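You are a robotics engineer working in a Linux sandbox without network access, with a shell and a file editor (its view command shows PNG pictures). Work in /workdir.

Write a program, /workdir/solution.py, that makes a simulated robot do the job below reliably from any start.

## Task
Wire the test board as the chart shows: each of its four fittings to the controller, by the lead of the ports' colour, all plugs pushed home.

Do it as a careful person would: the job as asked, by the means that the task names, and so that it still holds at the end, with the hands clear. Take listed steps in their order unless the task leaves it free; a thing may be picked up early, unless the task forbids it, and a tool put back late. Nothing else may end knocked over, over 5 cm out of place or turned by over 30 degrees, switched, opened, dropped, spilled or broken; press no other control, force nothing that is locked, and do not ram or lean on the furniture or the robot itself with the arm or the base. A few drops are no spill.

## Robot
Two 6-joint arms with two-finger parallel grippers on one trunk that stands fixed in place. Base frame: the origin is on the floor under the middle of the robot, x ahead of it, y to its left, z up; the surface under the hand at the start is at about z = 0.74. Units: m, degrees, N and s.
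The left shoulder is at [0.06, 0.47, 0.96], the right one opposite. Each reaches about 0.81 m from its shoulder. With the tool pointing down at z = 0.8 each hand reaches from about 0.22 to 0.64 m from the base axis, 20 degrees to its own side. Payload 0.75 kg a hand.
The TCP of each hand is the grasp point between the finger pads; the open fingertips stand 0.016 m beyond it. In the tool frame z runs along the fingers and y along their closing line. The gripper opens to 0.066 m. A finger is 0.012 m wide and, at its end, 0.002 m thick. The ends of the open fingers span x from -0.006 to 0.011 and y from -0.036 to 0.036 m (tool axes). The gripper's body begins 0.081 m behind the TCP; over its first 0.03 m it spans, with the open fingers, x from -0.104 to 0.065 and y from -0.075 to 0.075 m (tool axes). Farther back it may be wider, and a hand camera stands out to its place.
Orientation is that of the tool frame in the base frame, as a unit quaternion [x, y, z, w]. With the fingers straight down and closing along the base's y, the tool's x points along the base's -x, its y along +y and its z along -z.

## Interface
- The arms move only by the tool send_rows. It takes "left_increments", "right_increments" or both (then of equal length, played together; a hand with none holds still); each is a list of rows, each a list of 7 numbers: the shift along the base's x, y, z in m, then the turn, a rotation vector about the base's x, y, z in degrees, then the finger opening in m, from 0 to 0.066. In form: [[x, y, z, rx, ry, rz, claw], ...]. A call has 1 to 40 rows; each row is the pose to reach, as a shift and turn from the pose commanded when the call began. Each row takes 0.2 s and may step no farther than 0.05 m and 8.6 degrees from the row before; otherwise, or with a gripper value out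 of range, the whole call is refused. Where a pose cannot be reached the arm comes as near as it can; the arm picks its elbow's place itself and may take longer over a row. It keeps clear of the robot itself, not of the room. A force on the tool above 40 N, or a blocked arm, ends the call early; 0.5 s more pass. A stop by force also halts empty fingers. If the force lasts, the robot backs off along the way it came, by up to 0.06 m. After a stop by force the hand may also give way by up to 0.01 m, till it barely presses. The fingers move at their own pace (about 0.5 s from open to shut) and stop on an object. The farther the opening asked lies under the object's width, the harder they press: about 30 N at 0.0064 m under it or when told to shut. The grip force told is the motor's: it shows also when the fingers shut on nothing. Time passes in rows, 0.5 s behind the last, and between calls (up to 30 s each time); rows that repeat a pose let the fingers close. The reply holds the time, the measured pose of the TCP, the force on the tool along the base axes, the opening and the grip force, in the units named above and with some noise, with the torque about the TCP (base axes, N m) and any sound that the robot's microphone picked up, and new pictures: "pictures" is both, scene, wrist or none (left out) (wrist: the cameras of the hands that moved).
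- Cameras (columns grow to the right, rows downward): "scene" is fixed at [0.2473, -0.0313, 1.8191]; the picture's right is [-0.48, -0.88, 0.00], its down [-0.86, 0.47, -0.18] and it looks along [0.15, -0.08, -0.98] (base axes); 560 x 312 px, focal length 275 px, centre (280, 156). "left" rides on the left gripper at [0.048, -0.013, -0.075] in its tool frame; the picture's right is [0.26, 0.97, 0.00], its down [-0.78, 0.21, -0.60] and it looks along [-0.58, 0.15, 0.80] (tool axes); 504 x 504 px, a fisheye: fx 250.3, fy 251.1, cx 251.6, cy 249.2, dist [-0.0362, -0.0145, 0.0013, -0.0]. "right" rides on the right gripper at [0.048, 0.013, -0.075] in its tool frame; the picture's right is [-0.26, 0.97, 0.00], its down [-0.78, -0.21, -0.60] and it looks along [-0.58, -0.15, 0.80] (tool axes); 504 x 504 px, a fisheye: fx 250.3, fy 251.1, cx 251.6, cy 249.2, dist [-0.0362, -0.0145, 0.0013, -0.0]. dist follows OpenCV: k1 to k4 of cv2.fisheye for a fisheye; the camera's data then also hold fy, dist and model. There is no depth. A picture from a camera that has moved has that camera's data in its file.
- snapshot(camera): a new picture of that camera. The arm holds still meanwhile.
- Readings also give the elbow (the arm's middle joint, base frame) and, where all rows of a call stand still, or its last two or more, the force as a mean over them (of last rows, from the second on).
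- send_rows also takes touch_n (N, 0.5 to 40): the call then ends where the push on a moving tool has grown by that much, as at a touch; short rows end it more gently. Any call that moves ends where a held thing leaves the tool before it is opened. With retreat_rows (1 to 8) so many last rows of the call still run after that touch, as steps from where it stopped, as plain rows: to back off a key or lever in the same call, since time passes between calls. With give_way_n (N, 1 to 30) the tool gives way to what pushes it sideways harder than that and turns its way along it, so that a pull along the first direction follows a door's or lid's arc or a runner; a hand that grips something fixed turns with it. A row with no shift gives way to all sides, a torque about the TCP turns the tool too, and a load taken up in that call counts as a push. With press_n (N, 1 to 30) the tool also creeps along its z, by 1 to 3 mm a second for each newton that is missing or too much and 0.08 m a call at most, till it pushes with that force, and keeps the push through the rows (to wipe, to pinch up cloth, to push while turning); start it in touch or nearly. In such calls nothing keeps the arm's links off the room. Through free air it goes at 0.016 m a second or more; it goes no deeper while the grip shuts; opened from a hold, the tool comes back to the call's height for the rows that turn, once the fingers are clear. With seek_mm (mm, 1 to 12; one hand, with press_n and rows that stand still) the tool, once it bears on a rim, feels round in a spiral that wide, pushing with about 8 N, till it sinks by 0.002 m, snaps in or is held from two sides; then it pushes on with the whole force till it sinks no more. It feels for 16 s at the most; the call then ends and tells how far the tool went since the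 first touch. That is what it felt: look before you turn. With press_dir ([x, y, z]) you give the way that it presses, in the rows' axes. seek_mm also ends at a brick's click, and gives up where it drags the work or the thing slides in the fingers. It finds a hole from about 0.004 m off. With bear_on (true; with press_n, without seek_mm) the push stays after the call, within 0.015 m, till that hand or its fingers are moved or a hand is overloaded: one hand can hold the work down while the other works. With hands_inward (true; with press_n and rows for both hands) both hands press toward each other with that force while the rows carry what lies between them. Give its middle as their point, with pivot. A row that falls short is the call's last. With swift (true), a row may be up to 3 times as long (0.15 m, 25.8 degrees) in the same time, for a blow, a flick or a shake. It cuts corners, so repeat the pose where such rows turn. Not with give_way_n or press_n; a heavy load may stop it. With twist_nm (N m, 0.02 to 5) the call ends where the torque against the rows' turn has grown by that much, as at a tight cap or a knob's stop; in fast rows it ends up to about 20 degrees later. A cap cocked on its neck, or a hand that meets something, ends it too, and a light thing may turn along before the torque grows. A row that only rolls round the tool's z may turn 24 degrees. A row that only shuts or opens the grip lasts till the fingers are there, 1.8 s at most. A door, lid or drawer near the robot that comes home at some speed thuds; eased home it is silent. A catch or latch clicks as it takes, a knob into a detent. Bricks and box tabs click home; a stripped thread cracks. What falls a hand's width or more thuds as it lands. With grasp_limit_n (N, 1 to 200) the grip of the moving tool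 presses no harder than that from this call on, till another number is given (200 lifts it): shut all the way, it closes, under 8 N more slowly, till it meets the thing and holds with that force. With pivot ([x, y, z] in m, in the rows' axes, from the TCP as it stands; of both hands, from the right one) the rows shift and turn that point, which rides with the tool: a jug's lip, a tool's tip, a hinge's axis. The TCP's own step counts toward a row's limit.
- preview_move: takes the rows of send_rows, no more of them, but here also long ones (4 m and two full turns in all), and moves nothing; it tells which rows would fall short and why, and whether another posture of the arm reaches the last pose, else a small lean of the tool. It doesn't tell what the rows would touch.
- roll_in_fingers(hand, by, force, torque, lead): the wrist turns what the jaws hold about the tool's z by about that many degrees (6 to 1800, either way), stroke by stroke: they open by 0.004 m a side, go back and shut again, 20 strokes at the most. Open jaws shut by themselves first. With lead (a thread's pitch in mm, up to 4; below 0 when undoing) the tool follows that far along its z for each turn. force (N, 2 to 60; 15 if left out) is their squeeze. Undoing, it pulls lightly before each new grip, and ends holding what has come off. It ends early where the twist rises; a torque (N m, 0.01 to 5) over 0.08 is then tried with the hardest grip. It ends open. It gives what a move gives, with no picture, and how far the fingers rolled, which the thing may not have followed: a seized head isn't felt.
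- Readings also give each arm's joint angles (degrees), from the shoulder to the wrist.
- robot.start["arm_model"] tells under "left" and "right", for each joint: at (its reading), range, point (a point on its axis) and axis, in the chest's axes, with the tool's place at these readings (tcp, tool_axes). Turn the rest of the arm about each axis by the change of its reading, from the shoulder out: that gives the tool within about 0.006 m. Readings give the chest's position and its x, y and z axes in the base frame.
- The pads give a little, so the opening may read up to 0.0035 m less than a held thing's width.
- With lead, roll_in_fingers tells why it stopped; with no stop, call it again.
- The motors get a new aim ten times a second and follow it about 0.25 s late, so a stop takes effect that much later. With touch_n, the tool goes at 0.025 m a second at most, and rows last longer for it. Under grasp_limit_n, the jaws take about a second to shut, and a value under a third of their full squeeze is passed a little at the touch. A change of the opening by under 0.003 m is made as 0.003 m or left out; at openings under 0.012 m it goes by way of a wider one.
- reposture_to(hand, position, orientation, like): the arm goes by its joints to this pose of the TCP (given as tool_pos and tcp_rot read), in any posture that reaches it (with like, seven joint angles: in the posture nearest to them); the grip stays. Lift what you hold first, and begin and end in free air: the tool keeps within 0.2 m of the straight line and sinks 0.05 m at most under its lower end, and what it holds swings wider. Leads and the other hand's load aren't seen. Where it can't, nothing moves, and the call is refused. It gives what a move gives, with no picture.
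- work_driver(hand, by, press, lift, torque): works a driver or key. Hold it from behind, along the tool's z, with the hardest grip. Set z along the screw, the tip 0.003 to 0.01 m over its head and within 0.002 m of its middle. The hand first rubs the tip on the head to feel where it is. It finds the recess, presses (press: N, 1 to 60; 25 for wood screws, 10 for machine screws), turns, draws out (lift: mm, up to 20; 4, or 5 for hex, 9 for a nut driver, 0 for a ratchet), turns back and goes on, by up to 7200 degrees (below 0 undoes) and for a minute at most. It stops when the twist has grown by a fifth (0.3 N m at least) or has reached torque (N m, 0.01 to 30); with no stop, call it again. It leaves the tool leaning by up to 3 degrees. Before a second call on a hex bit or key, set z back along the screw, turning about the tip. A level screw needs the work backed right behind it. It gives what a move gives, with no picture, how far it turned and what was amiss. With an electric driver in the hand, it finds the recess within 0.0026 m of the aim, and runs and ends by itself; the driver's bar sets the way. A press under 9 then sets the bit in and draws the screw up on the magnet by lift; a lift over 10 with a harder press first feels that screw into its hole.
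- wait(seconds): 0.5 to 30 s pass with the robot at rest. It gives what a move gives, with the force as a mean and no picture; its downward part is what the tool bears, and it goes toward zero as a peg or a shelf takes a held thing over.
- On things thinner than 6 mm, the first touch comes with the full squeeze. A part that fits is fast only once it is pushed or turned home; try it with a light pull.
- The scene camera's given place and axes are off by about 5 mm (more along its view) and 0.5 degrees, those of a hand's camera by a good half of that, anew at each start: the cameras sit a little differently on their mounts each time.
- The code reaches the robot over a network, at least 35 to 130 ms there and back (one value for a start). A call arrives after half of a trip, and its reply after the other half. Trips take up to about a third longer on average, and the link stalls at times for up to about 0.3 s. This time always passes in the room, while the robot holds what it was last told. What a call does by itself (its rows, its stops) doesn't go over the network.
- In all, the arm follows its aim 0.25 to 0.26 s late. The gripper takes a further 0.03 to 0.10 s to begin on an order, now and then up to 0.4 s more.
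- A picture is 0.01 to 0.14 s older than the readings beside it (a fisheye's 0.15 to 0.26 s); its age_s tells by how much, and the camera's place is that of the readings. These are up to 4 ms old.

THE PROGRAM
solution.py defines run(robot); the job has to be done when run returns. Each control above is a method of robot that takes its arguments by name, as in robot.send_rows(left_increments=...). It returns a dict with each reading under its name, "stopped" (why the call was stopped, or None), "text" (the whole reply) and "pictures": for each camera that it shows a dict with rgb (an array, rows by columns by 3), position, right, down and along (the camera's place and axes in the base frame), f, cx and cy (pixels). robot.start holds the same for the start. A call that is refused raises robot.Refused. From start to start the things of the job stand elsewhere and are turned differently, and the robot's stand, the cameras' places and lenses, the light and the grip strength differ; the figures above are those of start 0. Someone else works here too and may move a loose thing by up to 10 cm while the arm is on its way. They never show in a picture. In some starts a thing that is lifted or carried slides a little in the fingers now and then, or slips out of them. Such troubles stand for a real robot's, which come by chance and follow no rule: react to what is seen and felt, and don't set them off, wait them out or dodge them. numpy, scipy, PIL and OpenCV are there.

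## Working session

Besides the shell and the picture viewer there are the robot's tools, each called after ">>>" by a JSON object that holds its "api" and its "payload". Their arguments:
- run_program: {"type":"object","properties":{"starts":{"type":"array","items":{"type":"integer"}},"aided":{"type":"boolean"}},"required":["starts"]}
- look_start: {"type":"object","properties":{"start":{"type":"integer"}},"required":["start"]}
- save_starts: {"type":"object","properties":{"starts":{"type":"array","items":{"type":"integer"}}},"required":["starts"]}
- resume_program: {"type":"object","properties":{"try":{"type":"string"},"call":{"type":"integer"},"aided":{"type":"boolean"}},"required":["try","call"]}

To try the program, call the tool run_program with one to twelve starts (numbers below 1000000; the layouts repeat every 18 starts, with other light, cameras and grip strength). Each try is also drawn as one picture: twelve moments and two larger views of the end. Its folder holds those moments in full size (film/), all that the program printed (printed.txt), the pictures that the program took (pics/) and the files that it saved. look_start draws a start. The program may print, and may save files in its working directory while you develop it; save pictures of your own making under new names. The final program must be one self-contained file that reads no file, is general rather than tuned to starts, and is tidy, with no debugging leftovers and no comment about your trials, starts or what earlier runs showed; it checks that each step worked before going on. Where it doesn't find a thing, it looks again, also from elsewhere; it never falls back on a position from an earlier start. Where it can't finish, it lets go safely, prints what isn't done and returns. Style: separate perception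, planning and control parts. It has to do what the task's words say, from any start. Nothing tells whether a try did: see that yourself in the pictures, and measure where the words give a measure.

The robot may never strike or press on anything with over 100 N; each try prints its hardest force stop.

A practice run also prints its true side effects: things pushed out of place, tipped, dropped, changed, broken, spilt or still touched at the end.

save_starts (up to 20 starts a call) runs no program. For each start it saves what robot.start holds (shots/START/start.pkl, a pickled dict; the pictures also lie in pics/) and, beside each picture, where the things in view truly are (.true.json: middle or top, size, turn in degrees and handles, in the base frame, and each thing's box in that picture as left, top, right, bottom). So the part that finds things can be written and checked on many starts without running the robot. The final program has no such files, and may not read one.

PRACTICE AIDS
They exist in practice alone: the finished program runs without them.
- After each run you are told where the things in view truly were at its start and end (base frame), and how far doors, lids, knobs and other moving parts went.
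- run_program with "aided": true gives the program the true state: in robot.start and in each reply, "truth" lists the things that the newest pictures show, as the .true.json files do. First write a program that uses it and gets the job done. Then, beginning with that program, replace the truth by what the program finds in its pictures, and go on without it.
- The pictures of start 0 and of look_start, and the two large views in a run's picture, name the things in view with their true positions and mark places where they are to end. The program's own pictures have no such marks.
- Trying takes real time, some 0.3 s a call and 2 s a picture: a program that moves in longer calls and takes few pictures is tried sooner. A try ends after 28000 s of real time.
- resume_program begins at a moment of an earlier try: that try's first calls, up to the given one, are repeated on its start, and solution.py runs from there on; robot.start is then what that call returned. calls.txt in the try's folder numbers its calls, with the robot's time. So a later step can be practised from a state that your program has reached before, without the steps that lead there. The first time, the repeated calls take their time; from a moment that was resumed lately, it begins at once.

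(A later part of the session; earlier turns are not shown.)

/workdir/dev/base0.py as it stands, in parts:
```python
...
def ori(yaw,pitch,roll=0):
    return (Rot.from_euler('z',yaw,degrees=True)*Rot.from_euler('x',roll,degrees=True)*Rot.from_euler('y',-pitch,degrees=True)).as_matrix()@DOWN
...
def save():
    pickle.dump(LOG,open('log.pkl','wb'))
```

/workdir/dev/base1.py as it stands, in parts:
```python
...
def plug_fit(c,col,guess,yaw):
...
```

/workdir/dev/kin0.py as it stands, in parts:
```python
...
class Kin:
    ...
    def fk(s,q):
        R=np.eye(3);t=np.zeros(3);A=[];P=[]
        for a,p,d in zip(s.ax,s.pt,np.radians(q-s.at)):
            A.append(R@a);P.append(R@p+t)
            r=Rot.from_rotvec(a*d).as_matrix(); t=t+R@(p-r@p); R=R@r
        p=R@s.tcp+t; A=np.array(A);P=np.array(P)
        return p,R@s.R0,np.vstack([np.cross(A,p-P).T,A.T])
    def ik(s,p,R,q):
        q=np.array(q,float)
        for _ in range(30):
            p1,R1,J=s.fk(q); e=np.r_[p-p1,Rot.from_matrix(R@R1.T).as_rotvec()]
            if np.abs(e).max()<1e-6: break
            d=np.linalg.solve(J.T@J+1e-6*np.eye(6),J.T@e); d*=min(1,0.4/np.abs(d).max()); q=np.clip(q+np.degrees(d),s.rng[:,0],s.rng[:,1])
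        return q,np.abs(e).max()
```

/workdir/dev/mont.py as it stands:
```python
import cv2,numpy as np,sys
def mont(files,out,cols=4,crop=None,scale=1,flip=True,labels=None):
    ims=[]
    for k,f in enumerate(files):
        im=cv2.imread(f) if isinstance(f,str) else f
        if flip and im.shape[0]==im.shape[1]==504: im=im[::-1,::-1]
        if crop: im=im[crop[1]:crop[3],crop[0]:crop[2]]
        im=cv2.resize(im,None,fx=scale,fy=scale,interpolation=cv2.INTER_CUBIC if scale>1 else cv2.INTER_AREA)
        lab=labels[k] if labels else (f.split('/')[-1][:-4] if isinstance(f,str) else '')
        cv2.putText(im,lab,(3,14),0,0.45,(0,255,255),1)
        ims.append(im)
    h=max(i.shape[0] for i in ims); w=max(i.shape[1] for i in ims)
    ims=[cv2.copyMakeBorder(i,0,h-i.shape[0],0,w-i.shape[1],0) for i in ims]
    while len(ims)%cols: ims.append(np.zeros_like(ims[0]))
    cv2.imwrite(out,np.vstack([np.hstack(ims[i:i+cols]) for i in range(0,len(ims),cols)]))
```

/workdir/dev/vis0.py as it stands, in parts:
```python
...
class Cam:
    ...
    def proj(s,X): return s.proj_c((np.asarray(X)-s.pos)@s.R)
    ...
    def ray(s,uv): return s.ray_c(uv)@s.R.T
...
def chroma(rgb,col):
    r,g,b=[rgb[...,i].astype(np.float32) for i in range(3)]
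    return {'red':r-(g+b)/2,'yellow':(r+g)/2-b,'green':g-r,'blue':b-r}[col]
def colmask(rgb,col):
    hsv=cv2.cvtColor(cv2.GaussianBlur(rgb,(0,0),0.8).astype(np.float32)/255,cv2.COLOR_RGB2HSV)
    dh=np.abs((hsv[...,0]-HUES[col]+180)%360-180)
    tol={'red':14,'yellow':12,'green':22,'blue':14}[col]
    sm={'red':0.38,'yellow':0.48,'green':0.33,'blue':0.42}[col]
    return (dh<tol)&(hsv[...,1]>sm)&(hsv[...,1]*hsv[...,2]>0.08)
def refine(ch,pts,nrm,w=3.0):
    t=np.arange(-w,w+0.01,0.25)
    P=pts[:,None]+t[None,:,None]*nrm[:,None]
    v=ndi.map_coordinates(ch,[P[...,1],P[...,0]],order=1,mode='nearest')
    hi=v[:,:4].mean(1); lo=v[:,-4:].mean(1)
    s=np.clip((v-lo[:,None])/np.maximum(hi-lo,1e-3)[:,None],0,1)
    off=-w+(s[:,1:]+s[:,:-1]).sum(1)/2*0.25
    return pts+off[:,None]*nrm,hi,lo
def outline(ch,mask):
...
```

View /workdir/tmp/a.png

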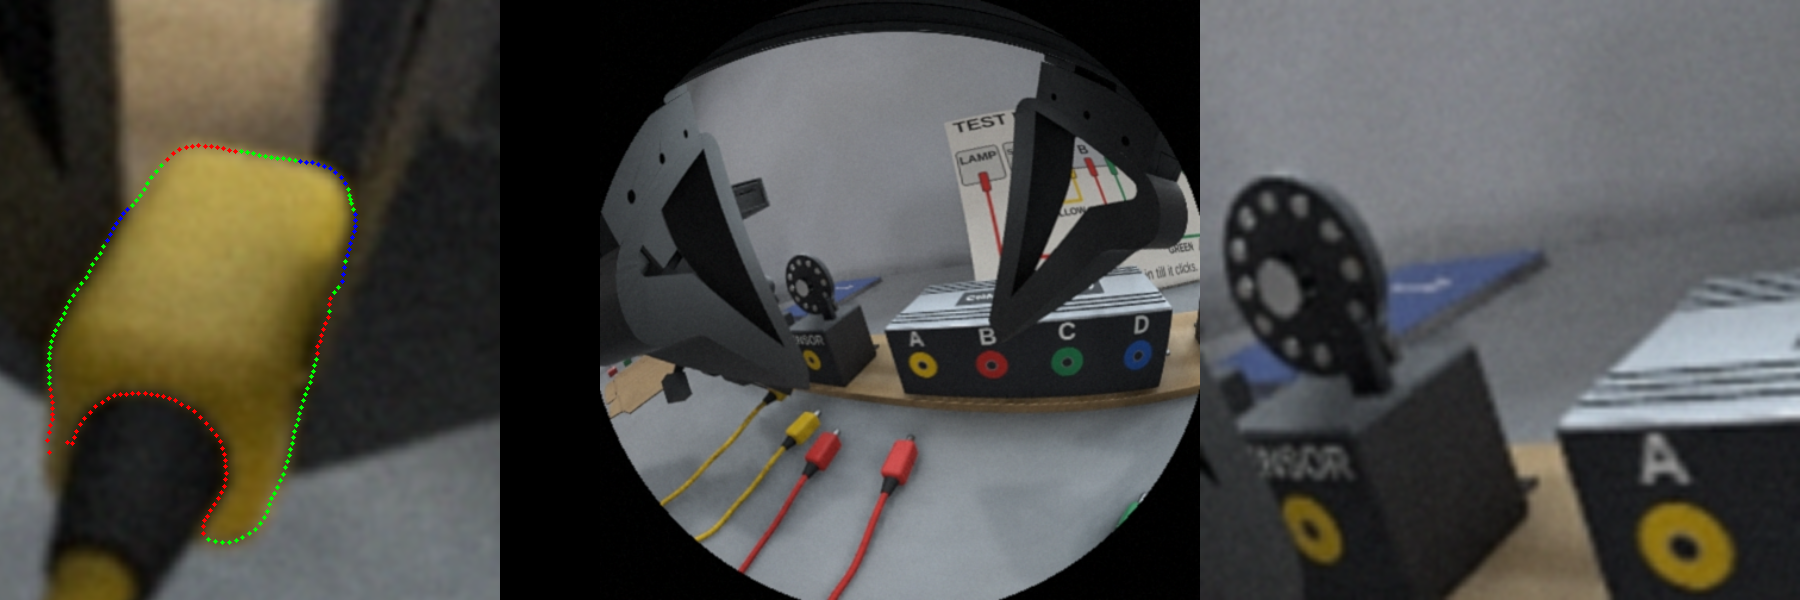

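```bash
cd /workdir; cat > dev/t5.py <<'EOF'
import sys; sys.path.insert(0,'dev')
from kin0 import *
import pickle
from scipy.optimize import least_squares
np.set_printoptions(precision=2, suppress=True, linewidth=200)
LOG=pickle.load(open('runs/004_start0/log.pkl','rb'))
K={s:Kin(LOG[0]['r'],s) for s in('left','right')}
for s in ('left','right'):
    k=K[s]; E=[];W=[];Q=[];QC=[];Js=[];H=[]
    for l in LOG[2:]:
        if l['side']!=s or l['tag'] in('','wait'): continue
        r=l['r']; q=np.array(r[s+'_joint angles'])[k.J]; p=np.array(r[s+'_tool_pos'])
        p1,R1,J=k.fk(q); Jp=J[:3]*np.pi/180; q=q+Jp.T@np.linalg.solve(Jp@Jp.T+np.eye(3)*(0.0001/0.03)**2,p-p1)
        qc,_=k.ik(l['cp'],l['cR'],q); E.append(qc-q);Q.append(q);QC.append(qc);W.append(np.r_[r[s+'_wrist_force'],r[s+'_moment']]);Js.append(J);H.append(l['tag'])
    E,W,Q,QC,Js=map(np.array,(E,W,Q,QC,Js))
    A=np.c_[E,np.ones(len(E))]; c=np.linalg.lstsq(A,W,rcond=None)[0]; print(s,'resid',(A@c-W).std(0),'of',W.std(0)); print(c.T); print('J^T c',Js.mean(0).T@c.T)
    dq=np.diff(Q,axis=0); dc=np.diff(QC,axis=0); e=E[1:]; hold=np.arange(len(e))
    for j in range(6):
        up=dq[:,j]>0.25; dn=dq[:,j]<-0.25
        big=np.abs(dq[:,j])>1.5
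        print(j+1,'up %.2f+-%.2f dn %.2f+-%.2f'%(e[up,j].mean(),e[up,j].std(),e[dn,j].mean(),e[dn,j].std()),'big up %.2f+-%.2f dn %.2f+-%.2f'%(e[up&big,j].mean(),e[up&big,j].std(),e[dn&big,j].mean(),e[dn&big,j].std()),'small up %.2f+-%.2f dn %.2f+-%.2f'%(e[up&~big,j].mean(),e[up&~big,j].std(),e[dn&~big,j].mean(),e[dn&~big,j].std()))
EOF
python3 dev/t5.py 2>/dev/null
```

```text
left resid [1.16 1.33 0.58 0.05 0.04 0.04] of [4.24 4.8  2.16 0.07 0.06 0.06]
[[ 0.24 -3.19  6.26  1.62  3.31  0.92  5.24]
 [ 1.86  3.5  -7.25 -0.84 -4.3  -0.28 -6.02]
 [ 0.3   3.77  1.35  0.08 -0.47  0.27 -0.09]
 [-0.03  0.01  0.05  0.16 -0.11  0.11  0.11]
 [ 0.01  0.    0.07 -0.03 -0.04  0.    0.1 ]
 [-0.05 -0.01  0.04 -0.16  0.   -0.13  0.09]]
J^T c [[-0.77 -0.32  0.75 -0.04  0.6  -0.07  0.55]
 [-0.04 -1.45 -1.59 -0.12 -0.42 -0.14 -0.63]
 [ 0.3   0.4  -3.56 -0.51 -1.78 -0.28 -2.51]
 [-0.13 -0.04 -0.41 -0.34 -0.1  -0.23 -0.25]
 [ 0.28  0.72 -1.68 -0.21 -1.09 -0.08 -1.26]
 [-0.03 -0.01  0.01 -0.22  0.06 -0.17  0.02]]
1 up 0.33+-0.15 dn -0.20+-0.11 big up 0.25+-0.14 dn -0.10+-0.09 small up 0.42+-0.11 dn -0.25+-0.09
2 up 0.95+-0.12 dn -0.47+-0.11 big up 1.00+-0.14 dn -0.44+-0.10 small up 0.92+-0.09 dn -0.49+-0.12
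3 up -0.58+-0.19 dn -1.57+-0.24 big up -0.59+-0.23 dn -1.59+-0.28 small up -0.56+-0.13 dn -1.55+-0.20
4 up 0.11+-0.24 dn -0.18+-0.26 big up 0.12+-0.26 dn -0.16+-0.28 small up 0.11+-0.20 dn -0.22+-0.21
5 up 0.83+-0.24 dn 0.52+-0.21 big up 0.87+-0.28 dn 0.43+-0.18 small up 0.75+-0.08 dn 0.62+-0.19
6 up 0.58+-0.31 dn 0.17+-0.29 big up 0.58+-0.27 dn 0.10+-0.27 small up 0.58+-0.35 dn 0.25+-0.30
right resid [1.5  1.93 0.59 0.06 0.05 0.04] of [4.07 5.16 2.25 0.07 0.05 0.06]
[[ 2.11 -2.93  5.34  0.5   1.78 -0.73  6.55]
 [ 1.12 -3.58  6.9   0.73  2.76 -0.87  8.21]
 [-0.43  3.73  2.53 -0.03  1.36 -0.58  1.16]
 [-0.04 -0.01 -0.06 -0.05  0.06 -0.02 -0.12]
 [ 0.01  0.02  0.07 -0.02  0.03  0.    0.07]
 [ 0.05 -0.02 -0.04  0.13 -0.02  0.15 -0.06]]
J^T c [[-0.28 -0.36  0.73  0.24  0.42  0.07  0.78]
 [ 0.04 -1.49 -2.19 -0.05 -1.1   0.44 -1.6 ]
 [-0.53  0.32 -3.54 -0.25 -1.51  0.57 -3.62]
 [-0.21 -0.05 -0.46 -0.13 -0.12  0.   -0.47]
 [-0.31  0.75 -1.59 -0.19 -0.69  0.17 -1.8 ]
 [-0.07  0.01  0.01 -0.14  0.04 -0.14 -0.01]]
1 up 0.28+-0.10 dn -0.25+-0.15 big up 0.23+-0.09 dn -0.08+-0.09 small up 0.29+-0.10 dn -0.30+-0.12
2 up 0.94+-0.16 dn -0.67+-0.17 big up 0.92+-0.16 dn -0.82+-0.09 small up 0.97+-0.15 dn -0.56+-0.12
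3 up -0.81+-0.20 dn -1.87+-0.37 big up -0.80+-0.22 dn -1.95+-0.43 small up -0.82+-0.19 dn -1.74+-0.15
4 up 0.25+-0.30 dn -0.11+-0.22 big up 0.25+-0.31 dn -0.13+-0.19 small up 0.26+-0.00 dn -0.06+-0.25
5 up 0.87+-0.30 dn 0.47+-0.11 big up 0.92+-0.37 dn 0.48+-0.11 small up 0.82+-0.19 dn 0.46+-0.10
6 up 0.24+-0.29 dn -0.22+-0.25 big up 0.26+-0.32 dn -0.24+-0.25 small up 0.16+-0.14 dn -0.11+-0.17
```

```bash
cd /workdir; cat > dev/base2.py <<'EOF'
class Arm3:
    HALF=np.array([0.3,0.72,0.5,0.17,0.15,0.2])
    def __init__(s,robot,side):
        s.robot=robot; s.side=side; s.k=Kin(robot.start,side); s.read(robot.start); s.z=np.zeros(6); s.w=s.width
    def read(s,r):
        s.last=r
        s.p=np.array(r[s.side+'_tool_pos']); s.R=Rot.from_quat(r[s.side+'_tcp_rot']).as_matrix(); s.width=r[s.side+'_width']
        s.f=np.array(r[s.side+'_wrist_force']); q=np.array(r[s.side+'_joint angles'])[s.k.J]
        p1,R1,J=s.k.fk(q); Jp=J[:3]*np.pi/180; s.q=q+Jp.T@np.linalg.solve(Jp@Jp.T+np.eye(3)*(0.0001/0.03)**2,s.p-p1)
        s.R=s.k.fk(s.q)[1]
    def raw(s,rows,tag='',**kw):
        p0=s.p
        r=s.robot.send_rows(**{s.side+'_increments':[[float(x) for x in a] for a in rows]},**kw); s.read(r)
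        LOG.append(dict(tag=tag,side=s.side,r=r)); return r
    def push(s,d,n=2,hold=1,tag='push',**kw):
        p0=s.p; rows=[list(np.array(d)*k/n)+[0,0,0,s.w] for k in range(1,n+1)]; r=s.raw(rows+[rows[-1]]*hold,tag,**kw)
        extra={k:v for k,v in r.items() if not k.startswith(('left_','right_','chest')) and k not in('text','truth','pictures','time_s') and v is not None}
        print(tag,r['time_s'],'moved',((s.p-p0)*1000).round(1),'p',s.p,'f',s.f,'w',s.width,extra); return r
    def go(s,p,R,w=None,step=0.03,hold=1,tag='go',free=True,quiet=False,**kw):
        p=np.array(p,float); s.w=s.w if w is None else w
        q=s.q; qt,_=s.k.ik(p,R,q); d=qt-q
        sg=np.clip(d/0.06,-1,1); zt=s.HALF*sg+(1-np.abs(sg))*s.z*0.5
        p0,R0,_=s.k.fk(q+s.z); p1,R1,_=s.k.fk(qt+zt)
        dp=p1-p0; rv=Rot.from_matrix(R1@R0.T).as_rotvec(degrees=True)
        n=int(max(2,np.ceil(np.linalg.norm(dp)/step),np.ceil(np.linalg.norm(rv)/7)))
        rows=[list(dp*k/n)+list(rv*k/n)+[s.w] for k in range(1,n+1)]
        r=s.raw(rows+[rows[-1]]*hold,tag,**kw)
        z=qt+zt-s.q; mv=s.q-q
        if free:
            z=np.where(np.abs(mv)>0.2,0.3*z+0.7*s.HALF*np.sign(mv),z); z=np.clip(z,-1.2*s.HALF,1.2*s.HALF)
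        s.z=z
        if not quiet: print(tag,r['time_s'],'err',((s.p-p)*1000).round(1),Rot.from_matrix(s.R@R.T).as_rotvec(degrees=True).round(1),'dq',(s.q-qt).round(2),'f',s.f,'w',s.width,r['stopped'])
        return r
    def fine(s,p,R,n=4,tol=0.0006,**kw):
        for i in range(n):
            s.go(p,R,quiet=True,**kw)
            if np.linalg.norm(s.p-p)<tol: break
        print('fine',i,((s.p-p)*1000).round(1),Rot.from_matrix(s.R@R.T).as_rotvec(degrees=True).round(1),s.f)
    def snap(s,tag='',cam=None):
        r=s.robot.snapshot(camera=cam or s.side)
        LOG.append(dict(tag=tag,side=s.side,r=r,p=s.p,R=s.R)); return r
def tr(r,name,near):
    t=min((t for t in r['truth'] if t['name']==name),key=lambda t:np.linalg.norm(np.array(t['centre'])-near)); return t['centre'],t['yaw'],t['tilt'],t['foot_top_z']
def ring_fit(c,col,guess,yaw=0,rad=0.011):
    ch=cv2.GaussianBlur(chroma(c.rgb,col),(0,0),0.5); m=colmask(c.rgb,col); lab,n=ndi.label(m)
    ks=[k for k in range(1,n+1) if (ndi.binary_fill_holes(lab==k)&(lab!=k)).sum()>5]
    uv=c.proj(guess); k=min(ks,key=lambda k:np.linalg.norm(np.array(ndi.center_of_mass(lab==k))[::-1]-uv))
    b=ndi.binary_fill_holes(lab==k); p,nr,hi,lo=outline(ch,b); d=c.ray(p)
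    hole=np.array(ndi.center_of_mass(b&(lab!=k)))[::-1]; dh=c.ray(hole); X=c.pos+dh*np.linalg.norm(guess-c.pos)
    n=np.array([np.cos(np.radians(yaw)),np.sin(np.radians(yaw)),0])
    def res(x):
        x=x/1000; P=c.pos+d*(((x-c.pos)@n)/(d@n))[:,None]; return (np.linalg.norm(P-x,axis=1)-rad)/np.linalg.norm(x-c.pos)*250
    s=least_squares(res,X*1000,loss='soft_l1',f_scale=0.3); s=least_squares(res,s.x,loss='cauchy',f_scale=0.3)
    print('ring',s.x,np.median(np.abs(s.fun))); return s.x/1000
def grab(L,col,P,yaw,pitch=30):
    O=ori(yaw,pitch)
    L.go(P+[-0.02,0,0.07],O,w=0.04)
    P,yaw=plug_fit(Cam(L.snap('hover')['pictures'][L.side]),col,P,yaw); O=ori(yaw,pitch)
    L.fine(P-O[:,2]*0.012+[0,0,0.015],O,w=0.03)
    P,yaw=plug_fit(Cam(L.snap('hover')['pictures'][L.side]),col,P,yaw); O=ori(yaw,pitch)
    L.go(P-O[:,2]*0.012+[0,0,0.000],O,free=False,step=0.004,tag='down')
    L.snap('low')
    L.w=0; L.push([0,0,0],1,3,tag='grip'); L.snap('grip')
    L.go(L.p+[-0.02,0,0.04],O,tag='lift'); r=L.snap('lift'); print(tr(r,col+' plug',L.p),L.p)
EOF
cat dev/base0.py dev/vis0.py dev/kin0.py dev/base1.py dev/base2.py > solution.py; cat >> solution.py <<'EOF'
def run(robot):
    L=Arm3(robot,'left'); R=Arm3(robot,'right')
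    LOG.append(dict(tag='start',r=robot.start))
    R.go([0.35,-0.25,0.95],ori(0,20))
    grab(L,'yellow',np.array([0.495,0.188,0.747]),-9)
    O=ori(-2,30); H=np.array([0.545,0.15,0.777]); ax=np.array([np.cos(np.radians(-2)),np.sin(np.radians(-2)),0])
    for d in (0.065,0.052):
        L.fine(H-ax*d-O[:,2]*0.012,O); r=L.snap('pre'); print(tr(r,'yellow plug',L.p),L.p)
        H=ring_fit(Cam(r['pictures']['left']),'yellow',H)
    L.fine(H-ax*0.034-O[:,2]*0.011,O); r=L.snap('pre'); print(tr(r,'yellow plug',L.p),L.p)
    R.go([0.46,0.02,0.85],ori(75,20)); R.snap('side')
    for k in range(14):
        L.go(H-ax*(0.032-0.002*k)-O[:,2]*0.011,O,free=False,tag='in'); print({k:v for k,v in L.last.items() if 'sound' in k or 'heard' in k})
        if k%3==2: r=L.snap('in'); print(tr(r,'yellow plug',L.p),L.p); R.snap('side')
        if abs(L.f[0])>28: break
    print(L.last['text'])
    save()
EOF
```

```text
(no output)
```

>>> {"api": "run_program", "payload": {"starts": [0], "aided": true}}

```text
start 0: the program ran to its end; ended at 49 s after 53 calls; force stops 0; side effects: tb yellow lead a is still touched; picture: runs/006_start0/film.png
truly, at the start (base frame, m): red lead middle [0.363, 0.045, 0.743]; red plug middle [0.473, 0.09, 0.747], turned -82.0 degrees; red plug middle [0.481, 0.03, 0.747], turned -82.0 degrees; yellow lead middle [0.379, 0.177, 0.743]; yellow plug middle [0.497, 0.188, 0.747], turned -99.0 degrees; yellow plug middle [0.488, 0.128, 0.747], turned -99.0 degrees; blue lead middle [0.349, -0.213, 0.743]; blue plug middle [0.451, -0.273, 0.747], turned -106.0 degrees; blue plug middle [0.468, -0.216, 0.747], turned -106.0 degrees; green lead middle [0.324, -0.087, 0.743]; green plug middle [0.417, -0.161, 0.747], turned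 -114.0 degrees; green plug middle [0.441, -0.107, 0.747], turned -114.0 degrees
truly, at the end (base frame, m): red lead middle [0.366, 0.036, 0.743]; red plug middle [0.475, 0.088, 0.747], turned -69.0 degrees; red plug middle [0.481, 0.03, 0.747], turned -82.0 degrees; yellow lead middle [0.405, 0.048, 0.755]; yellow plug middle [0.52, 0.028, 0.785], turned -91.0 degrees; yellow plug middle [0.49, 0.123, 0.747], turned -56.0 degrees; blue lead middle [0.349, -0.213, 0.743]; blue plug middle [0.451, -0.273, 0.747], turned -106.0 degrees; green lead middle [0.324, -0.087, 0.743]; green plug middle [0.441, -0.107, 0.747], turned -114.0 degrees; wiring chart middle [0.825, -0.158, 0.873], turned -80.0 degrees
truly, parts that move: brown box lid flap turns from 90 (shut) to 0 (open) degrees: 0 at the start, 0 to 0 on the way, 0 at the end; brown box left lid wing turns from 90 (shut) to 0 (open) degrees: 0 at the start, 0 to 0 on the way, 0 at the end; brown box lid turns from 90 (shut) to 0 (open) degrees: 0 at the start, 0 to 0 on the way, 0 at the end
 0.36 -0.9   0.14 -0.46 -0.15  0.81] f [-7.6  9.1  1.3] w 0.0129 None
{}
([0.515, 0.031, 0.785], -90.0, 91, [0.778, 0.792]) [0.5073 0.0304 0.7965]
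in 37.2 err [-1.2 -5.4 11.5] [-1. -1.  0.] dq [ 0.49 -1.17  0.35 -0.54 -0.27  0.97] f [-7.4  9.7  1.8] w 0.0129 None
{}
in 38.4 err [-1.9 -6.3 11.7] [-1. -1. -0.] dq [ 0.59 -1.11  0.19 -0.5  -0.16  0.94] f [-8.6  9.1  1.8] w 0.0129 None
{}
in 39.5 err [-2.8 -6.8 11.1] [-0.9 -0.9 -0.1] dq [ 0.68 -1.03  0.14 -0.47 -0.06  0.91] f [-8.7  9.9  1.7] w 0.0129 None
{}
([0.518, 0.029, 0.787], -91.0, 91, [0.779, 0.794]) [0.5109 0.0277 0.798 ]
in 40.8 err [-3.  -6.9 10.5] [-1.  -0.8 -0.2] dq [ 0.66 -1.1   0.37 -0.37 -0.31  0.88] f [-8.3 10.1  2.4] w 0.0129 None
{}
in 42.0 err [-5.  -6.9 10.4] [-1.  -0.8 -0.3] dq [ 0.82 -1.37  0.94 -0.54 -0.5   1.15] f [-8.5  9.3  2.6] w 0.0129 None
{}
in 43.2 err [-6.9 -6.9 10.3] [-1.1 -0.8 -0.2] dq [ 0.95 -1.7   1.6  -0.63 -0.74  1.52] f [-9.   9.6  2.4] w 0.0129 None
{}
([0.52, 0.028, 0.786], -91.0, 91, [0.778, 0.793]) [0.5128 0.0274 0.7972]
in 44.5 err [-8.9 -6.8 10.2] [-1.  -0.8 -0.2] dq [ 1.11 -2.02  2.25 -0.81 -0.91  1.9 ] f [-8.6  9.6  2.3] w 0.0129 None
{}
in 45.6 err [-10.9  -6.7  10.1] [-1.  -0.8 -0.2] dq [ 1.26 -2.33  2.9  -0.98 -1.13  2.27] f [-8.1  9.2  2.5] w 0.0129 None
{}
in 46.8 err [-12.9  -6.7  10.1] [-1.  -0.8 -0.2] dq [ 1.41 -2.68  3.6  -1.16 -1.38  2.65] f [-7.6  7.5  3.4] w 0.0129 None
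{}
([0.52, 0.028, 0.786], -91.0, 90, [0.778, 0.793]) [0.5128 0.0274 0.797 ]
in 48.1 err [-14.8  -6.6  10. ] [-1.1 -0.7 -0.1] dq [ 1.53 -3.03  4.31 -1.25 -1.64  3.02] f [-7.4  8.1  2.8] w 0.0129 None
{}
in 49.3 err [-16.9  -6.4  10. ] [-1.1 -0.7 -0.1] dq [ 1.68 -3.38  5.04 -1.44 -1.89  3.4 ] f [-6.8  7.6  1.9] w 0.0129 None
{}
time_s: 49.3
left_tool_pos: [0.5128, 0.0275, 0.7969]
left_tcp_rot: [0.015, 0.964, -0.013, 0.265]
left_wrist_force: [-6.8, 7.6, 1.9]
left_moment: [-0.19, -0.06, -0.05]
left_width: 0.0129
left_grasp_force: 29.8
left_joint angles: [51.2, 55.6, 0.0, 56.4, -29.3, 50.0, 64.8]
left_elbow: [0.236, 0.2508, 1.0809]
right_tool_pos: [0.4434, -0.0274, 0.857]
right_tcp_rot: [-0.517, 0.84, 0.096, 0.134]
right_wrist_force: [-2.7, -5.1, 1.4]
right_moment: [0.07, -0.08, -0.02]
right_width: 0.066
right_grasp_force: 0.1
right_joint angles: [46.9, 41.0, 0.0, 68.8, 8.3, 52.6, -20.5]
right_elbow: [0.225, -0.2938, 1.147]
left joints allow a turn about the tool's z of: [240.0, 0.0]
chest position: [-0.0, -0.0, 0.9601]
chest axes: [[1.0, 0.0, 0.0001], [0.0, 1.0, 0.0], [-0.0001, 0.0, 1.0]]
```

```bash
cd /workdir; d=$(ls -d runs/*|tail -1); cut -c1-250 $d/printed.txt | head -60; python3 -c "
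import sys,glob; sys.path.insert(0,'dev')
from mont import *
f=sorted(glob.glob('$d/pics/*_left.png'))[1:]; g=sorted(glob.glob('$d/pics/*_right.png'))[1:]
mont(f[-5:-1:1]+[f[-1]]+g[-5:],'tmp/a.png',5,scale=1.8,crop=(160,160,360,370))
"
```

```text
go 1.8 err [-1.5 -0.9  2.4] [0.5 0.1 0.3] dq [-0.19 -0.67  0.26  0.61 -0.03 -0.75] f [5.4 5.2 0.1] w 0.066 None
go 4.6 err [-4.4  4.5 -2.2] [ 0.   0.7 -0.3] dq [-0.32 -0.52  1.27  0.85 -0.63 -1.09] f [ 1.4 -1.9  3.1] w 0.04 None
plug [492.9618 188.7017 746.1895 -10.2882] 0.2084310827535689
fine 3 [ 0.5  0.8 -0.3] [ 0.1 -0.1  0. ] [ 3.2 -2.  -4.8]
plug [492.4607 188.1841 747.0436 -10.3329] 0.2999079829822686
down 11.9 err [ 1.7 -0.6  2.2] [-0.1 -0.2  0.2] dq [ 0.   -0.08 -0.31  0.02  0.28  0.09] f [-5.4  5.1  5.4] w 0.0299 None
grip 13.5 moved [-0.2 -1.6 -0.2] p [0.4881 0.1871 0.7594] f [-5.4  4.1  4.7] w 0.0129 {"left joints allow a turn about the tool's z of": [250.0, -100.0]}
lift 14.8 err [-1.   2.  -0.8] [0.2 0.1 0.5] dq [ 0.02 -0.04  0.23 -0.35  0.31  0.7 ] f [ 5.6 -3.7 -5.1] w 0.0129 None
([0.476, 0.189, 0.787], -99.0, 89, [0.779, 0.794]) [0.4671 0.1891 0.7986]
fine 3 [-0.1  0.1 -0.4] [-0.   0.   0.3] [ 2.9 -3.3 -5.1]
([0.483, 0.153, 0.776], -91.0, 90, [0.768, 0.783]) [0.4739 0.1526 0.787 ]
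ring [537.7353  32.3115 777.7838] 0.12526049873956502
fine 3 [-0.2  0.2 -1.3] [-0.  -0.2 -0.3] [  7.3 -10.5  -4.2]
([0.487, 0.036, 0.776], -91.0, 90, [0.769, 0.783]) [0.4796 0.0345 0.7869]
ring [541.2051  33.5148 777.3493] 0.1336800740582389
fine 3 [ 0.8 -1.2  1.9] [-0.2 -0.2 -0. ] [-2.2  4.4 -1. ]
([0.51, 0.035, 0.777], -91.0, 90, [0.77, 0.784]) [0.5025 0.0337 0.7888]
go 32.7 err [-17.4 -48.2   7.4] [ -0.5   1.6 -11.5] dq [ -1.07 -12.45  21.95  -1.92  -9.53  10.05] f [-6.5 -9.6  1.4] w 0.0659 None
in 33.5 err [-0.2 -0.8  2.5] [-0.2 -0.3  0. ] dq [ 0.12 -0.3   0.2  -0.32 -0.09  0.37] f [-2.5  4.8 -1.3] w 0.0129 None
{}
in 34.7 err [-1.3 -1.5  4.1] [-0.4 -0.5  0.1] dq [ 0.25 -0.6   0.54 -0.47 -0.25  0.74] f [-5.2  5.4 -0.6] w 0.0129 None
{}
in 35.9 err [-0.4 -4.3  9.6] [-0.9 -0.8  0.1] dq [ 0.36 -0.9   0.14 -0.46 -0.15  0.81] f [-7.6  9.1  1.3] w 0.0129 None
{}
([0.515, 0.031, 0.785], -90.0, 91, [0.778, 0.792]) [0.5073 0.0304 0.7965]
in 37.2 err [-1.2 -5.4 11.5] [-1. -1.  0.] dq [ 0.49 -1.17  0.35 -0.54 -0.27  0.97] f [-7.4  9.7  1.8] w 0.0129 None
{}
in 38.4 err [-1.9 -6.3 11.7] [-1. -1. -0.] dq [ 0.59 -1.11  0.19 -0.5  -0.16  0.94] f [-8.6  9.1  1.8] w 0.0129 None
{}
in 39.5 err [-2.8 -6.8 11.1] [-0.9 -0.9 -0.1] dq [ 0.68 -1.03  0.14 -0.47 -0.06  0.91] f [-8.7  9.9  1.7] w 0.0129 None
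{}
([0.518, 0.029, 0.787], -91.0, 91, [0.779, 0.794]) [0.5109 0.0277 0.798 ]
in 40.8 err [-3.  -6.9 10.5] [-1.  -0.8 -0.2] dq [ 0.66 -1.1   0.37 -0.37 -0.31  0.88] f [-8.3 10.1  2.4] w 0.0129 None
{}
in 42.0 err [-5.  -6.9 10.4] [-1.  -0.8 -0.3] dq [ 0.82 -1.37  0.94 -0.54 -0.5   1.15] f [-8.5  9.3  2.6] w 0.0129 None
{}
in 43.2 err [-6.9 -6.9 10.3] [-1.1 -0.8 -0.2] dq [ 0.95 -1.7   1.6  -0.63 -0.74  1.52] f [-9.   9.6  2.4] w 0.0129 None
{}
([0.52, 0.028, 0.786], -91.0, 91, [0.778, 0.793]) [0.5128 0.0274 0.7972]
in 44.5 err [-8.9 -6.8 10.2] [-1.  -0.8 -0.2] dq [ 1.11 -2.02  2.25 -0.81 -0.91  1.9 ] f [-8.6  9.6  2.3] w 0.0129 None
{}
in 45.6 err [-10.9  -6.7  10.1] [-1.  -0.8 -0.2] dq [ 1.26 -2.33  2.9  -0.98 -1.13  2.27] f [-8.1  9.2  2.5] w 0.0129 None
{}
in 46.8 err [-12.9  -6.7  10.1] [-1.  -0.8 -0.2] dq [ 1.41 -2.68  3.6  -1.16 -1.38  2.65] f [-7.6  7.5  3.4] w 0.0129 None
{}
([0.52, 0.028, 0.786], -91.0, 90, [0.778, 0.793]) [0.5128 0.0274 0.797 ]
in 48.1 err [-14.8  -6.6  10. ] [-1.1 -0.7 -0.1] dq [ 1.53 -3.03  4.31 -1.25 -1.64  3.02] f [-7.4  8.1  2.8] w 0.0129 None
{}
in 49.3 err [-16.9  -6.4  10. ] [-1.1 -0.7 -0.1] dq [ 1.68 -3.38  5.04 -1.44 -1.89  3.4 ] f [-6.8  7.6  1.9] w 0.0129 None
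{}
time_s: 49.3
left_tool_pos: [0.5128, 0.0275, 0.7969]
left_tcp_rot: [0.015, 0.964, -0.013, 0.265]
left_wrist_force: [-6.8, 7.6, 1.9]
left_moment: [-0.19, -0.06, -0.05]
left_width: 0.0129
left_grasp_force: 29.8
left_joint angles: [51.2, 55.6, 0.0, 56.4, -29.3, 50.0, 64.8]
left_elbow: [0.236, 0.2508, 1.0809]
right_tool_pos: [0.4434, -0.0274, 0.857]
```

View /workdir/tmp/a.png

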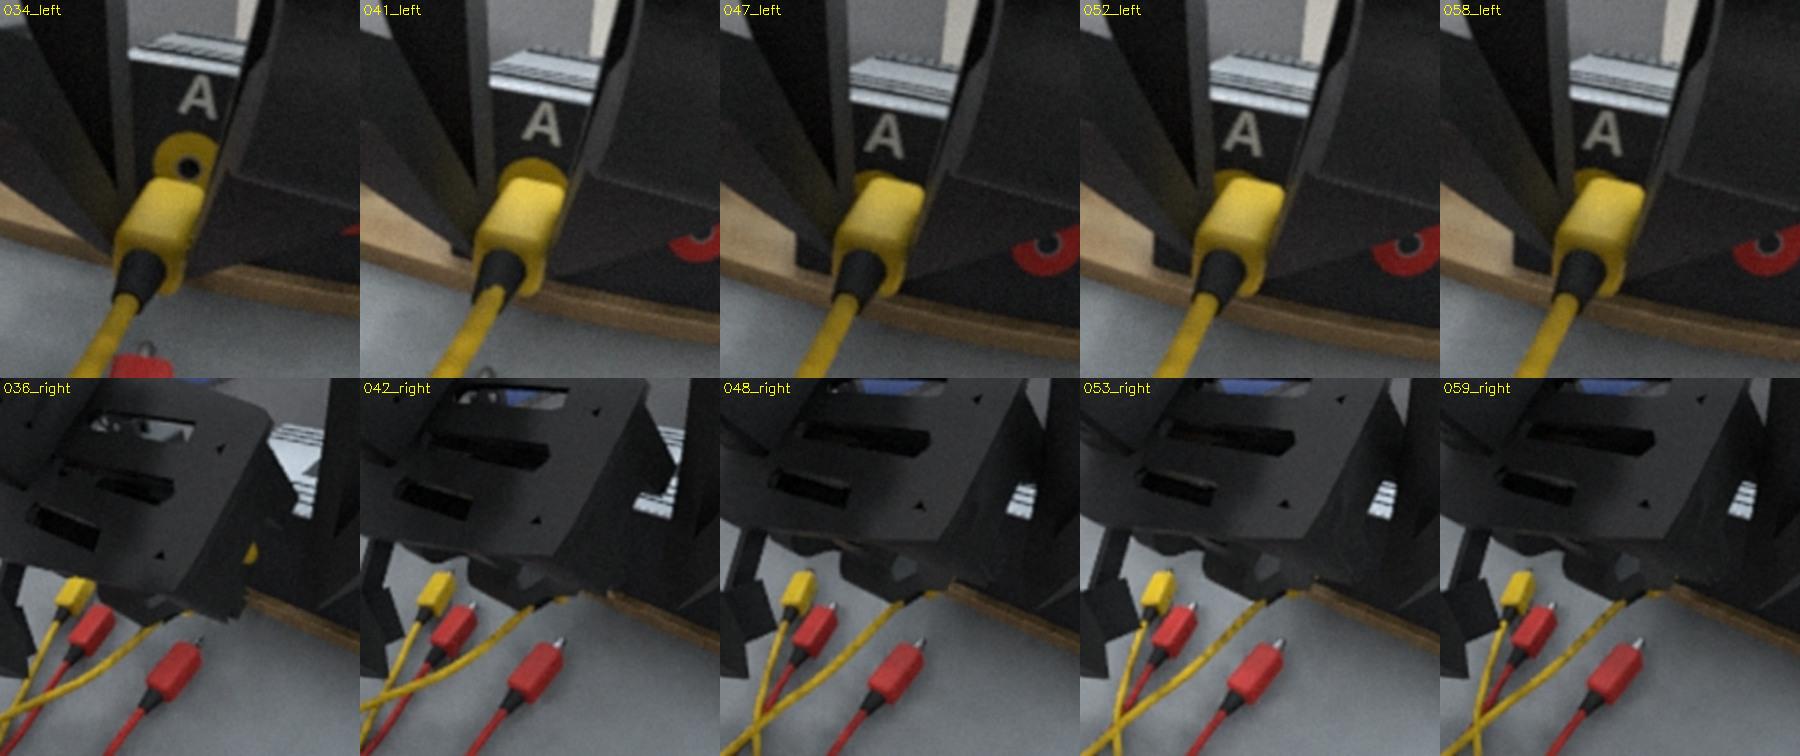

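```bash
cd /workdir; python3 - <<'EOF'
s=open('dev/base2.py').read()
a=s.index('def ring_fit'); b=s.index('def grab')
s=s[:a]+'''def ring_fit(c,col,guess,yaw=0,rad=0.011):
    ch=cv2.GaussianBlur(chroma(c.rgb,col),(0,0),0.5)
    n=np.array([np.cos(np.radians(yaw)),np.sin(np.radians(yaw)),0]); u=np.array([-n[1],n[0],0]); v=np.array([0,0,1.])
    g=np.arange(-60,61)*0.0004; U,V=np.meshgrid(g,g); uv=c.proj(guess+U[...,None]*u+V[...,None]*v)
    im=ndi.map_coordinates(ch,[uv[...,1],uv[...,0]],order=1); rr=np.hypot(U,V)[25:-25,25:-25]
    T=((rr>0.0042)&(rr<0.0105))*1.; T/=T.sum(); h=(rr<0.003)*1.; o=((rr>0.012)&(rr<0.014))*1.; T=T-h/h.sum()*0.7-o/o.sum()*0.3
    sc=cv2.matchTemplate(np.clip(im,0,80).astype(np.float32),T.astype(np.float32),cv2.TM_CCORR); j,i=np.unravel_index(sc.argmax(),sc.shape)
    X=guess+g[i+35]*u+g[j+35]*v
    a=np.radians(np.arange(0,360,4)); e=np.cos(a)[:,None]*u+np.sin(a)[:,None]*v
    for it in range(3):
        p=c.proj(X+e*rad); nr=c.proj(X+e*rad*1.05)-p; nr/=np.linalg.norm(nr,axis=1,keepdims=True)
        p,hi,lo=refine(ch,p,nr,3.0); ok=(hi>0.6*np.percentile(hi,60))&(lo<0.3*hi); d=c.ray(p[ok])
        def res(x):
            x=x/1000; P=c.pos+d*(((x-c.pos)@n)/(d@n))[:,None]; return (np.linalg.norm(P-x,axis=1)-rad)/np.linalg.norm(x-c.pos)*250
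        s=least_squares(res,X*1000,loss='cauchy',f_scale=0.3); X=s.x/1000
    print('ring',s.x,ok.mean(),np.median(np.abs(s.fun))); return X
'''+s[b:]
s=s.replace("not k.startswith(('left_','right_','chest'))","not k.startswith(('left','right','chest'))")
open('dev/base2.py','w').write(s)
EOF
cat dev/base0.py dev/vis0.py dev/kin0.py dev/base1.py dev/base2.py > solution.py; cat >> solution.py <<'EOF'
def run(robot):
    L=Arm3(robot,'left'); R=Arm3(robot,'right')
    LOG.append(dict(tag='start',r=robot.start))
    R.go([0.35,-0.25,0.95],ori(0,20))
    grab(L,'yellow',np.array([0.495,0.188,0.747]),-9)
    O=ori(-2,30); H=np.array([0.545,0.15,0.777]); ax=np.array([np.cos(np.radians(-2)),np.sin(np.radians(-2)),0])
    for d in (0.065,0.052):
        L.fine(H-ax*d-O[:,2]*0.012,O); r=L.snap('pre'); print(tr(r,'yellow plug',L.p),L.p)
        H=ring_fit(Cam(r['pictures']['left']),'yellow',H)
    L.fine(H-ax*0.034-O[:,2]*0.012,O); r=L.snap('pre'); print(tr(r,'yellow plug',L.p),L.p)
    for k in range(14):
        L.go(H-ax*(0.032-0.002*k)-O[:,2]*0.012,O,free=False,tag='in'); print([x for x in L.last['text'].split('\n') if not x.startswith(('left','right','chest','time'))])
        if k%3==2: r=L.snap('in'); print(tr(r,'yellow plug',L.p),L.p)
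        if abs(L.f[0])>28: break
    r=L.snap('in'); print(tr(r,'yellow plug',L.p),L.p)
    save()
EOF
```

```text
(no output)
```

>>> {"api": "run_program", "payload": {"starts": [0], "aided": true}}

```text
start 0: the program ran to its end; ended at 46 s after 48 calls; force stops 0; side effects: tb yellow lead a is still touched; picture: runs/007_start0/film.png
truly, at the start (base frame, m): red lead middle [0.363, 0.045, 0.743]; red plug middle [0.473, 0.09, 0.747], turned -82.0 degrees; red plug middle [0.481, 0.03, 0.747], turned -82.0 degrees; yellow lead middle [0.379, 0.177, 0.743]; yellow plug middle [0.497, 0.188, 0.747], turned -99.0 degrees; yellow plug middle [0.488, 0.128, 0.747], turned -99.0 degrees; blue lead middle [0.349, -0.213, 0.743]; blue plug middle [0.451, -0.273, 0.747], turned -106.0 degrees; blue plug middle [0.468, -0.216, 0.747], turned -106.0 degrees; green lead middle [0.324, -0.087, 0.743]; green plug middle [0.417, -0.161, 0.747], turned -114.0 degrees; green plug middle [0.441, -0.107, 0.747], turned -114.0 degrees
truly, at the end (base frame, m): red lead middle [0.363, 0.045, 0.743]; red plug middle [0.473, 0.09, 0.747], turned -82.0 degrees; red plug middle [0.481, 0.03, 0.747], turned -82.0 degrees; yellow lead middle [0.393, 0.148, 0.747]; yellow plug middle [0.52, 0.14, 0.763], turned -91.0 degrees; yellow plug middle [0.489, 0.126, 0.747], turned -86.0 degrees; blue lead middle [0.349, -0.213, 0.743]; blue plug middle [0.451, -0.273, 0.747], turned -106.0 degrees; blue plug middle [0.468, -0.216, 0.747], turned -106.0 degrees; green lead middle [0.324, -0.087, 0.743]; green plug middle [0.417, -0.161, 0.747], turned -114.0 degrees; green plug middle [0.441, -0.107, 0.747], turned -114.0 degrees; brown box lid flap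 middle [0.425, 0.533, 0.741], turned to 0.0 degrees (shut 90.0, open 0.0); notebook middle [0.84, 0.4, 0.746], turned -98.0 degrees; wiring chart middle [0.825, -0.158, 0.873], turned -80.0 degrees
truly, parts that move: brown box lid flap turns from 90 (shut) to 0 (open) degrees: 0 at the start, 0 to 0 on the way, 0 at the end; brown box left lid wing turns from 90 (shut) to 0 (open) degrees: 0 at the start, 0 to 0 on the way, 0 at the end; brown box lid turns from 90 (shut) to 0 (open) degrees: 0 at the start, 0 to 0 on the way, 0 at the end
544.0494 149.2505 776.0372] 0.6 0.0344238565626023
fine 3 [ 1.  -0.6  0.8] [ 0.3 -0.2 -0.5] [-3.7  4.1  2.2]
([0.499, 0.151, 0.776], -90.0, 92, [0.768, 0.784]) [0.4871 0.1507 0.7872]
ring [545.0388 149.659  775.9839] 0.4888888888888889 0.028690984974196868
fine 3 [-0.3 -0.4  0.3] [ 0.1  0.1 -0.1] [ 0.   0.8 -4.2]
([0.516, 0.152, 0.775], -90.0, 91, [0.767, 0.782]) [0.5048 0.1507 0.7867]
in 30.1 err [-0.2 -0.6  1.2] [-0.1 -0.1 -0.4] dq [ 0.01 -0.19  0.13  0.1  -0.18 -0.38] f [-6.2  3.6  2.7] w 0.0129 None
[]
in 31.3 err [-1.4 -1.1  0.6] [-0.2 -0.  -0.5] dq [ 0.1  -0.24  0.34  0.04 -0.39 -0.23] f [-6.2  4.8  2.9] w 0.0129 None
[]
in 32.5 err [-2.3 -0.4 -1.1] [-0.   0.1 -0.2] dq [ 0.16 -0.09  0.39 -0.04 -0.21  0.12] f [-8.   4.7  3.3] w 0.0129 None
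[]
([0.52, 0.151, 0.774], -90.0, 91, [0.766, 0.781]) [0.5088 0.1504 0.7853]
in 33.7 err [-3.9 -0.8 -2. ] [0.1 0.3 0.1] dq [ 0.34 -0.04  0.46 -0.11 -0.02  0.56] f [-10.5   6.2   3. ] w 0.0129 None
[]
in 34.9 err [-5.6 -1.4 -3.2] [ 0.1  0.4 -0. ] dq [ 0.51 -0.02  0.64 -0.18 -0.05  0.7 ] f [-10.3   6.    3.5] w 0.0129 None
[]
in 36.0 err [-7.7 -1.9 -4. ] [ 0.3  0.6 -0. ] dq [0.72 0.   0.7  0.03 0.24 0.64] f [-13.4   7.7   4.6] w 0.0129 None
[]
([0.52, 0.15, 0.771], -90.0, 91, [0.763, 0.778]) [0.5094 0.1487 0.7824]
in 37.3 err [-9.8 -3.8 -5.3] [ 0.3  1.  -0.4] dq [0.91 0.12 0.67 0.56 0.22 0.08] f [-12.6   6.2   3.1] w 0.0129 None
[]
in 38.4 err [-11.6  -4.2  -5.6] [ 0.4  1.  -0.6] dq [ 1.05 -0.01  0.98  0.49  0.11  0.12] f [-15.4   8.3   3.3] w 0.0129 None
[]
in 39.6 err [-13.3  -4.9  -6.4] [ 0.5  1.2 -0.7] dq [ 1.21 -0.03  1.13  0.61  0.15  0.06] f [-17.1   8.4   4.4] w 0.0129 None
[]
([0.52, 0.146, 0.768], -91.0, 90, [0.761, 0.775]) [0.5098 0.1455 0.78  ]
in 40.8 err [-15.1  -5.7  -7.9] [ 0.7  1.4 -0.8] dq [ 1.42  0.09  1.12  0.73  0.42 -0.  ] f [-20.3   9.6   7.4] w 0.0129 None
[]
in 42.0 err [-16.9  -7.3  -8.9] [ 0.8  1.6 -1. ] dq [ 1.64  0.19  1.1   0.95  0.49 -0.17] f [-19.9  10.3   4.8] w 0.0129 None
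[]
in 43.2 err [-18.7  -7.7  -9.3] [ 0.8  1.8 -1. ] dq [ 1.78  0.06  1.38  0.98  0.44 -0.03] f [-22.9  10.3   6. ] w 0.0129 None
[]
([0.52, 0.143, 0.765], -91.0, 89, [0.758, 0.773]) [0.5103 0.1425 0.7771]
in 44.4 err [-20.9  -9.  -10.7] [ 0.8  1.9 -1.1] dq [2.02 0.14 1.52 0.92 0.41 0.2 ] f [-22.8  10.7   6.9] w 0.0129 None
[]
in 45.6 err [-22.3 -10.6 -12.1] [ 0.8  2.1 -1.2] dq [2.21 0.29 1.44 1.13 0.52 0.13] f [-25.7  11.1   6.4] w 0.0129 None
[]
([0.52, 0.14, 0.763], -91.0, 89, [0.755, 0.77]) [0.5107 0.1395 0.7743]
```

```bash
cd /workdir; d=$(ls -d runs/*|tail -1); cut -c1-250 $d/printed.txt | head -18; python3 -c "
import sys,glob; sys.path.insert(0,'dev')
from mont import *
f=sorted(glob.glob('$d/pics/*_left.png'))[1:]
mont(f[-6:],'tmp/a.png',6,scale=1.8,crop=(190,170,330,360))
"
```

```text
go 1.8 err [-1.5 -0.1  1.9] [0.5 0.  0.5] dq [-0.11 -0.6   0.31  0.6  -0.24 -0.85] f [5.3 5.5 0.1] w 0.066 None
go 4.4 err [-4.4  4.3 -1.7] [ 0.1  0.7 -0.4] dq [-0.29 -0.58  1.22  0.96 -0.47 -1.29] f [ 1.2 -1.8  3.4] w 0.04 None
plug [493.4693 187.6038 746.1375 -10.742 ] 0.18164922101226583
fine 3 [ 1.7 -1.4  2.2] [ 0.  -0.2 -0.3] [-3.5  3.4  1.1]
plug [492.3964 188.1951 747.4048 -10.6696] 0.2403057562327821
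down 11.7 err [-0.   1.2  1.6] [-0.2 -0.3 -0.2] dq [-0.16 -0.36  0.49 -0.97 -0.44  0.73] f [-1.2  2.4  5.1] w 0.0299 None
grip 13.3 moved [-0.7 -2.   0. ] p [0.4858 0.1885 0.7594] f [-0.2 -0.2  5.4] w 0.0129 {}
lift 14.6 err [0.7 2.6 0. ] [ 0.1 -0.3  0.4] dq [-0.14 -0.1   0.31 -1.22  0.02  1.31] f [ 4.9 -5.  -6.2] w 0.0129 None
([0.478, 0.191, 0.788], -98.0, 91, [0.78, 0.795]) [0.4665 0.1911 0.7994]
fine 3 [ 0.6 -0.7  0.4] [-0.4  0.1  0.4] [-1.2  0.7 -4.4]
([0.486, 0.153, 0.777], -89.0, 91, [0.769, 0.784]) [0.4746 0.1518 0.7878]
ring [544.0494 149.2505 776.0372] 0.6 0.0344238565626023
fine 3 [ 1.  -0.6  0.8] [ 0.3 -0.2 -0.5] [-3.7  4.1  2.2]
([0.499, 0.151, 0.776], -90.0, 92, [0.768, 0.784]) [0.4871 0.1507 0.7872]
ring [545.0388 149.659  775.9839] 0.4888888888888889 0.028690984974196868
fine 3 [-0.3 -0.4  0.3] [ 0.1  0.1 -0.1] [ 0.   0.8 -4.2]
([0.516, 0.152, 0.775], -90.0, 91, [0.767, 0.782]) [0.5048 0.1507 0.7867]
in 30.1 err [-0.2 -0.6  1.2] [-0.1 -0.1 -0.4] dq [ 0.01 -0.19  0.13  0.1  -0.18 -0.38] f [-6.2  3.6  2.7] w 0.0129 None
```

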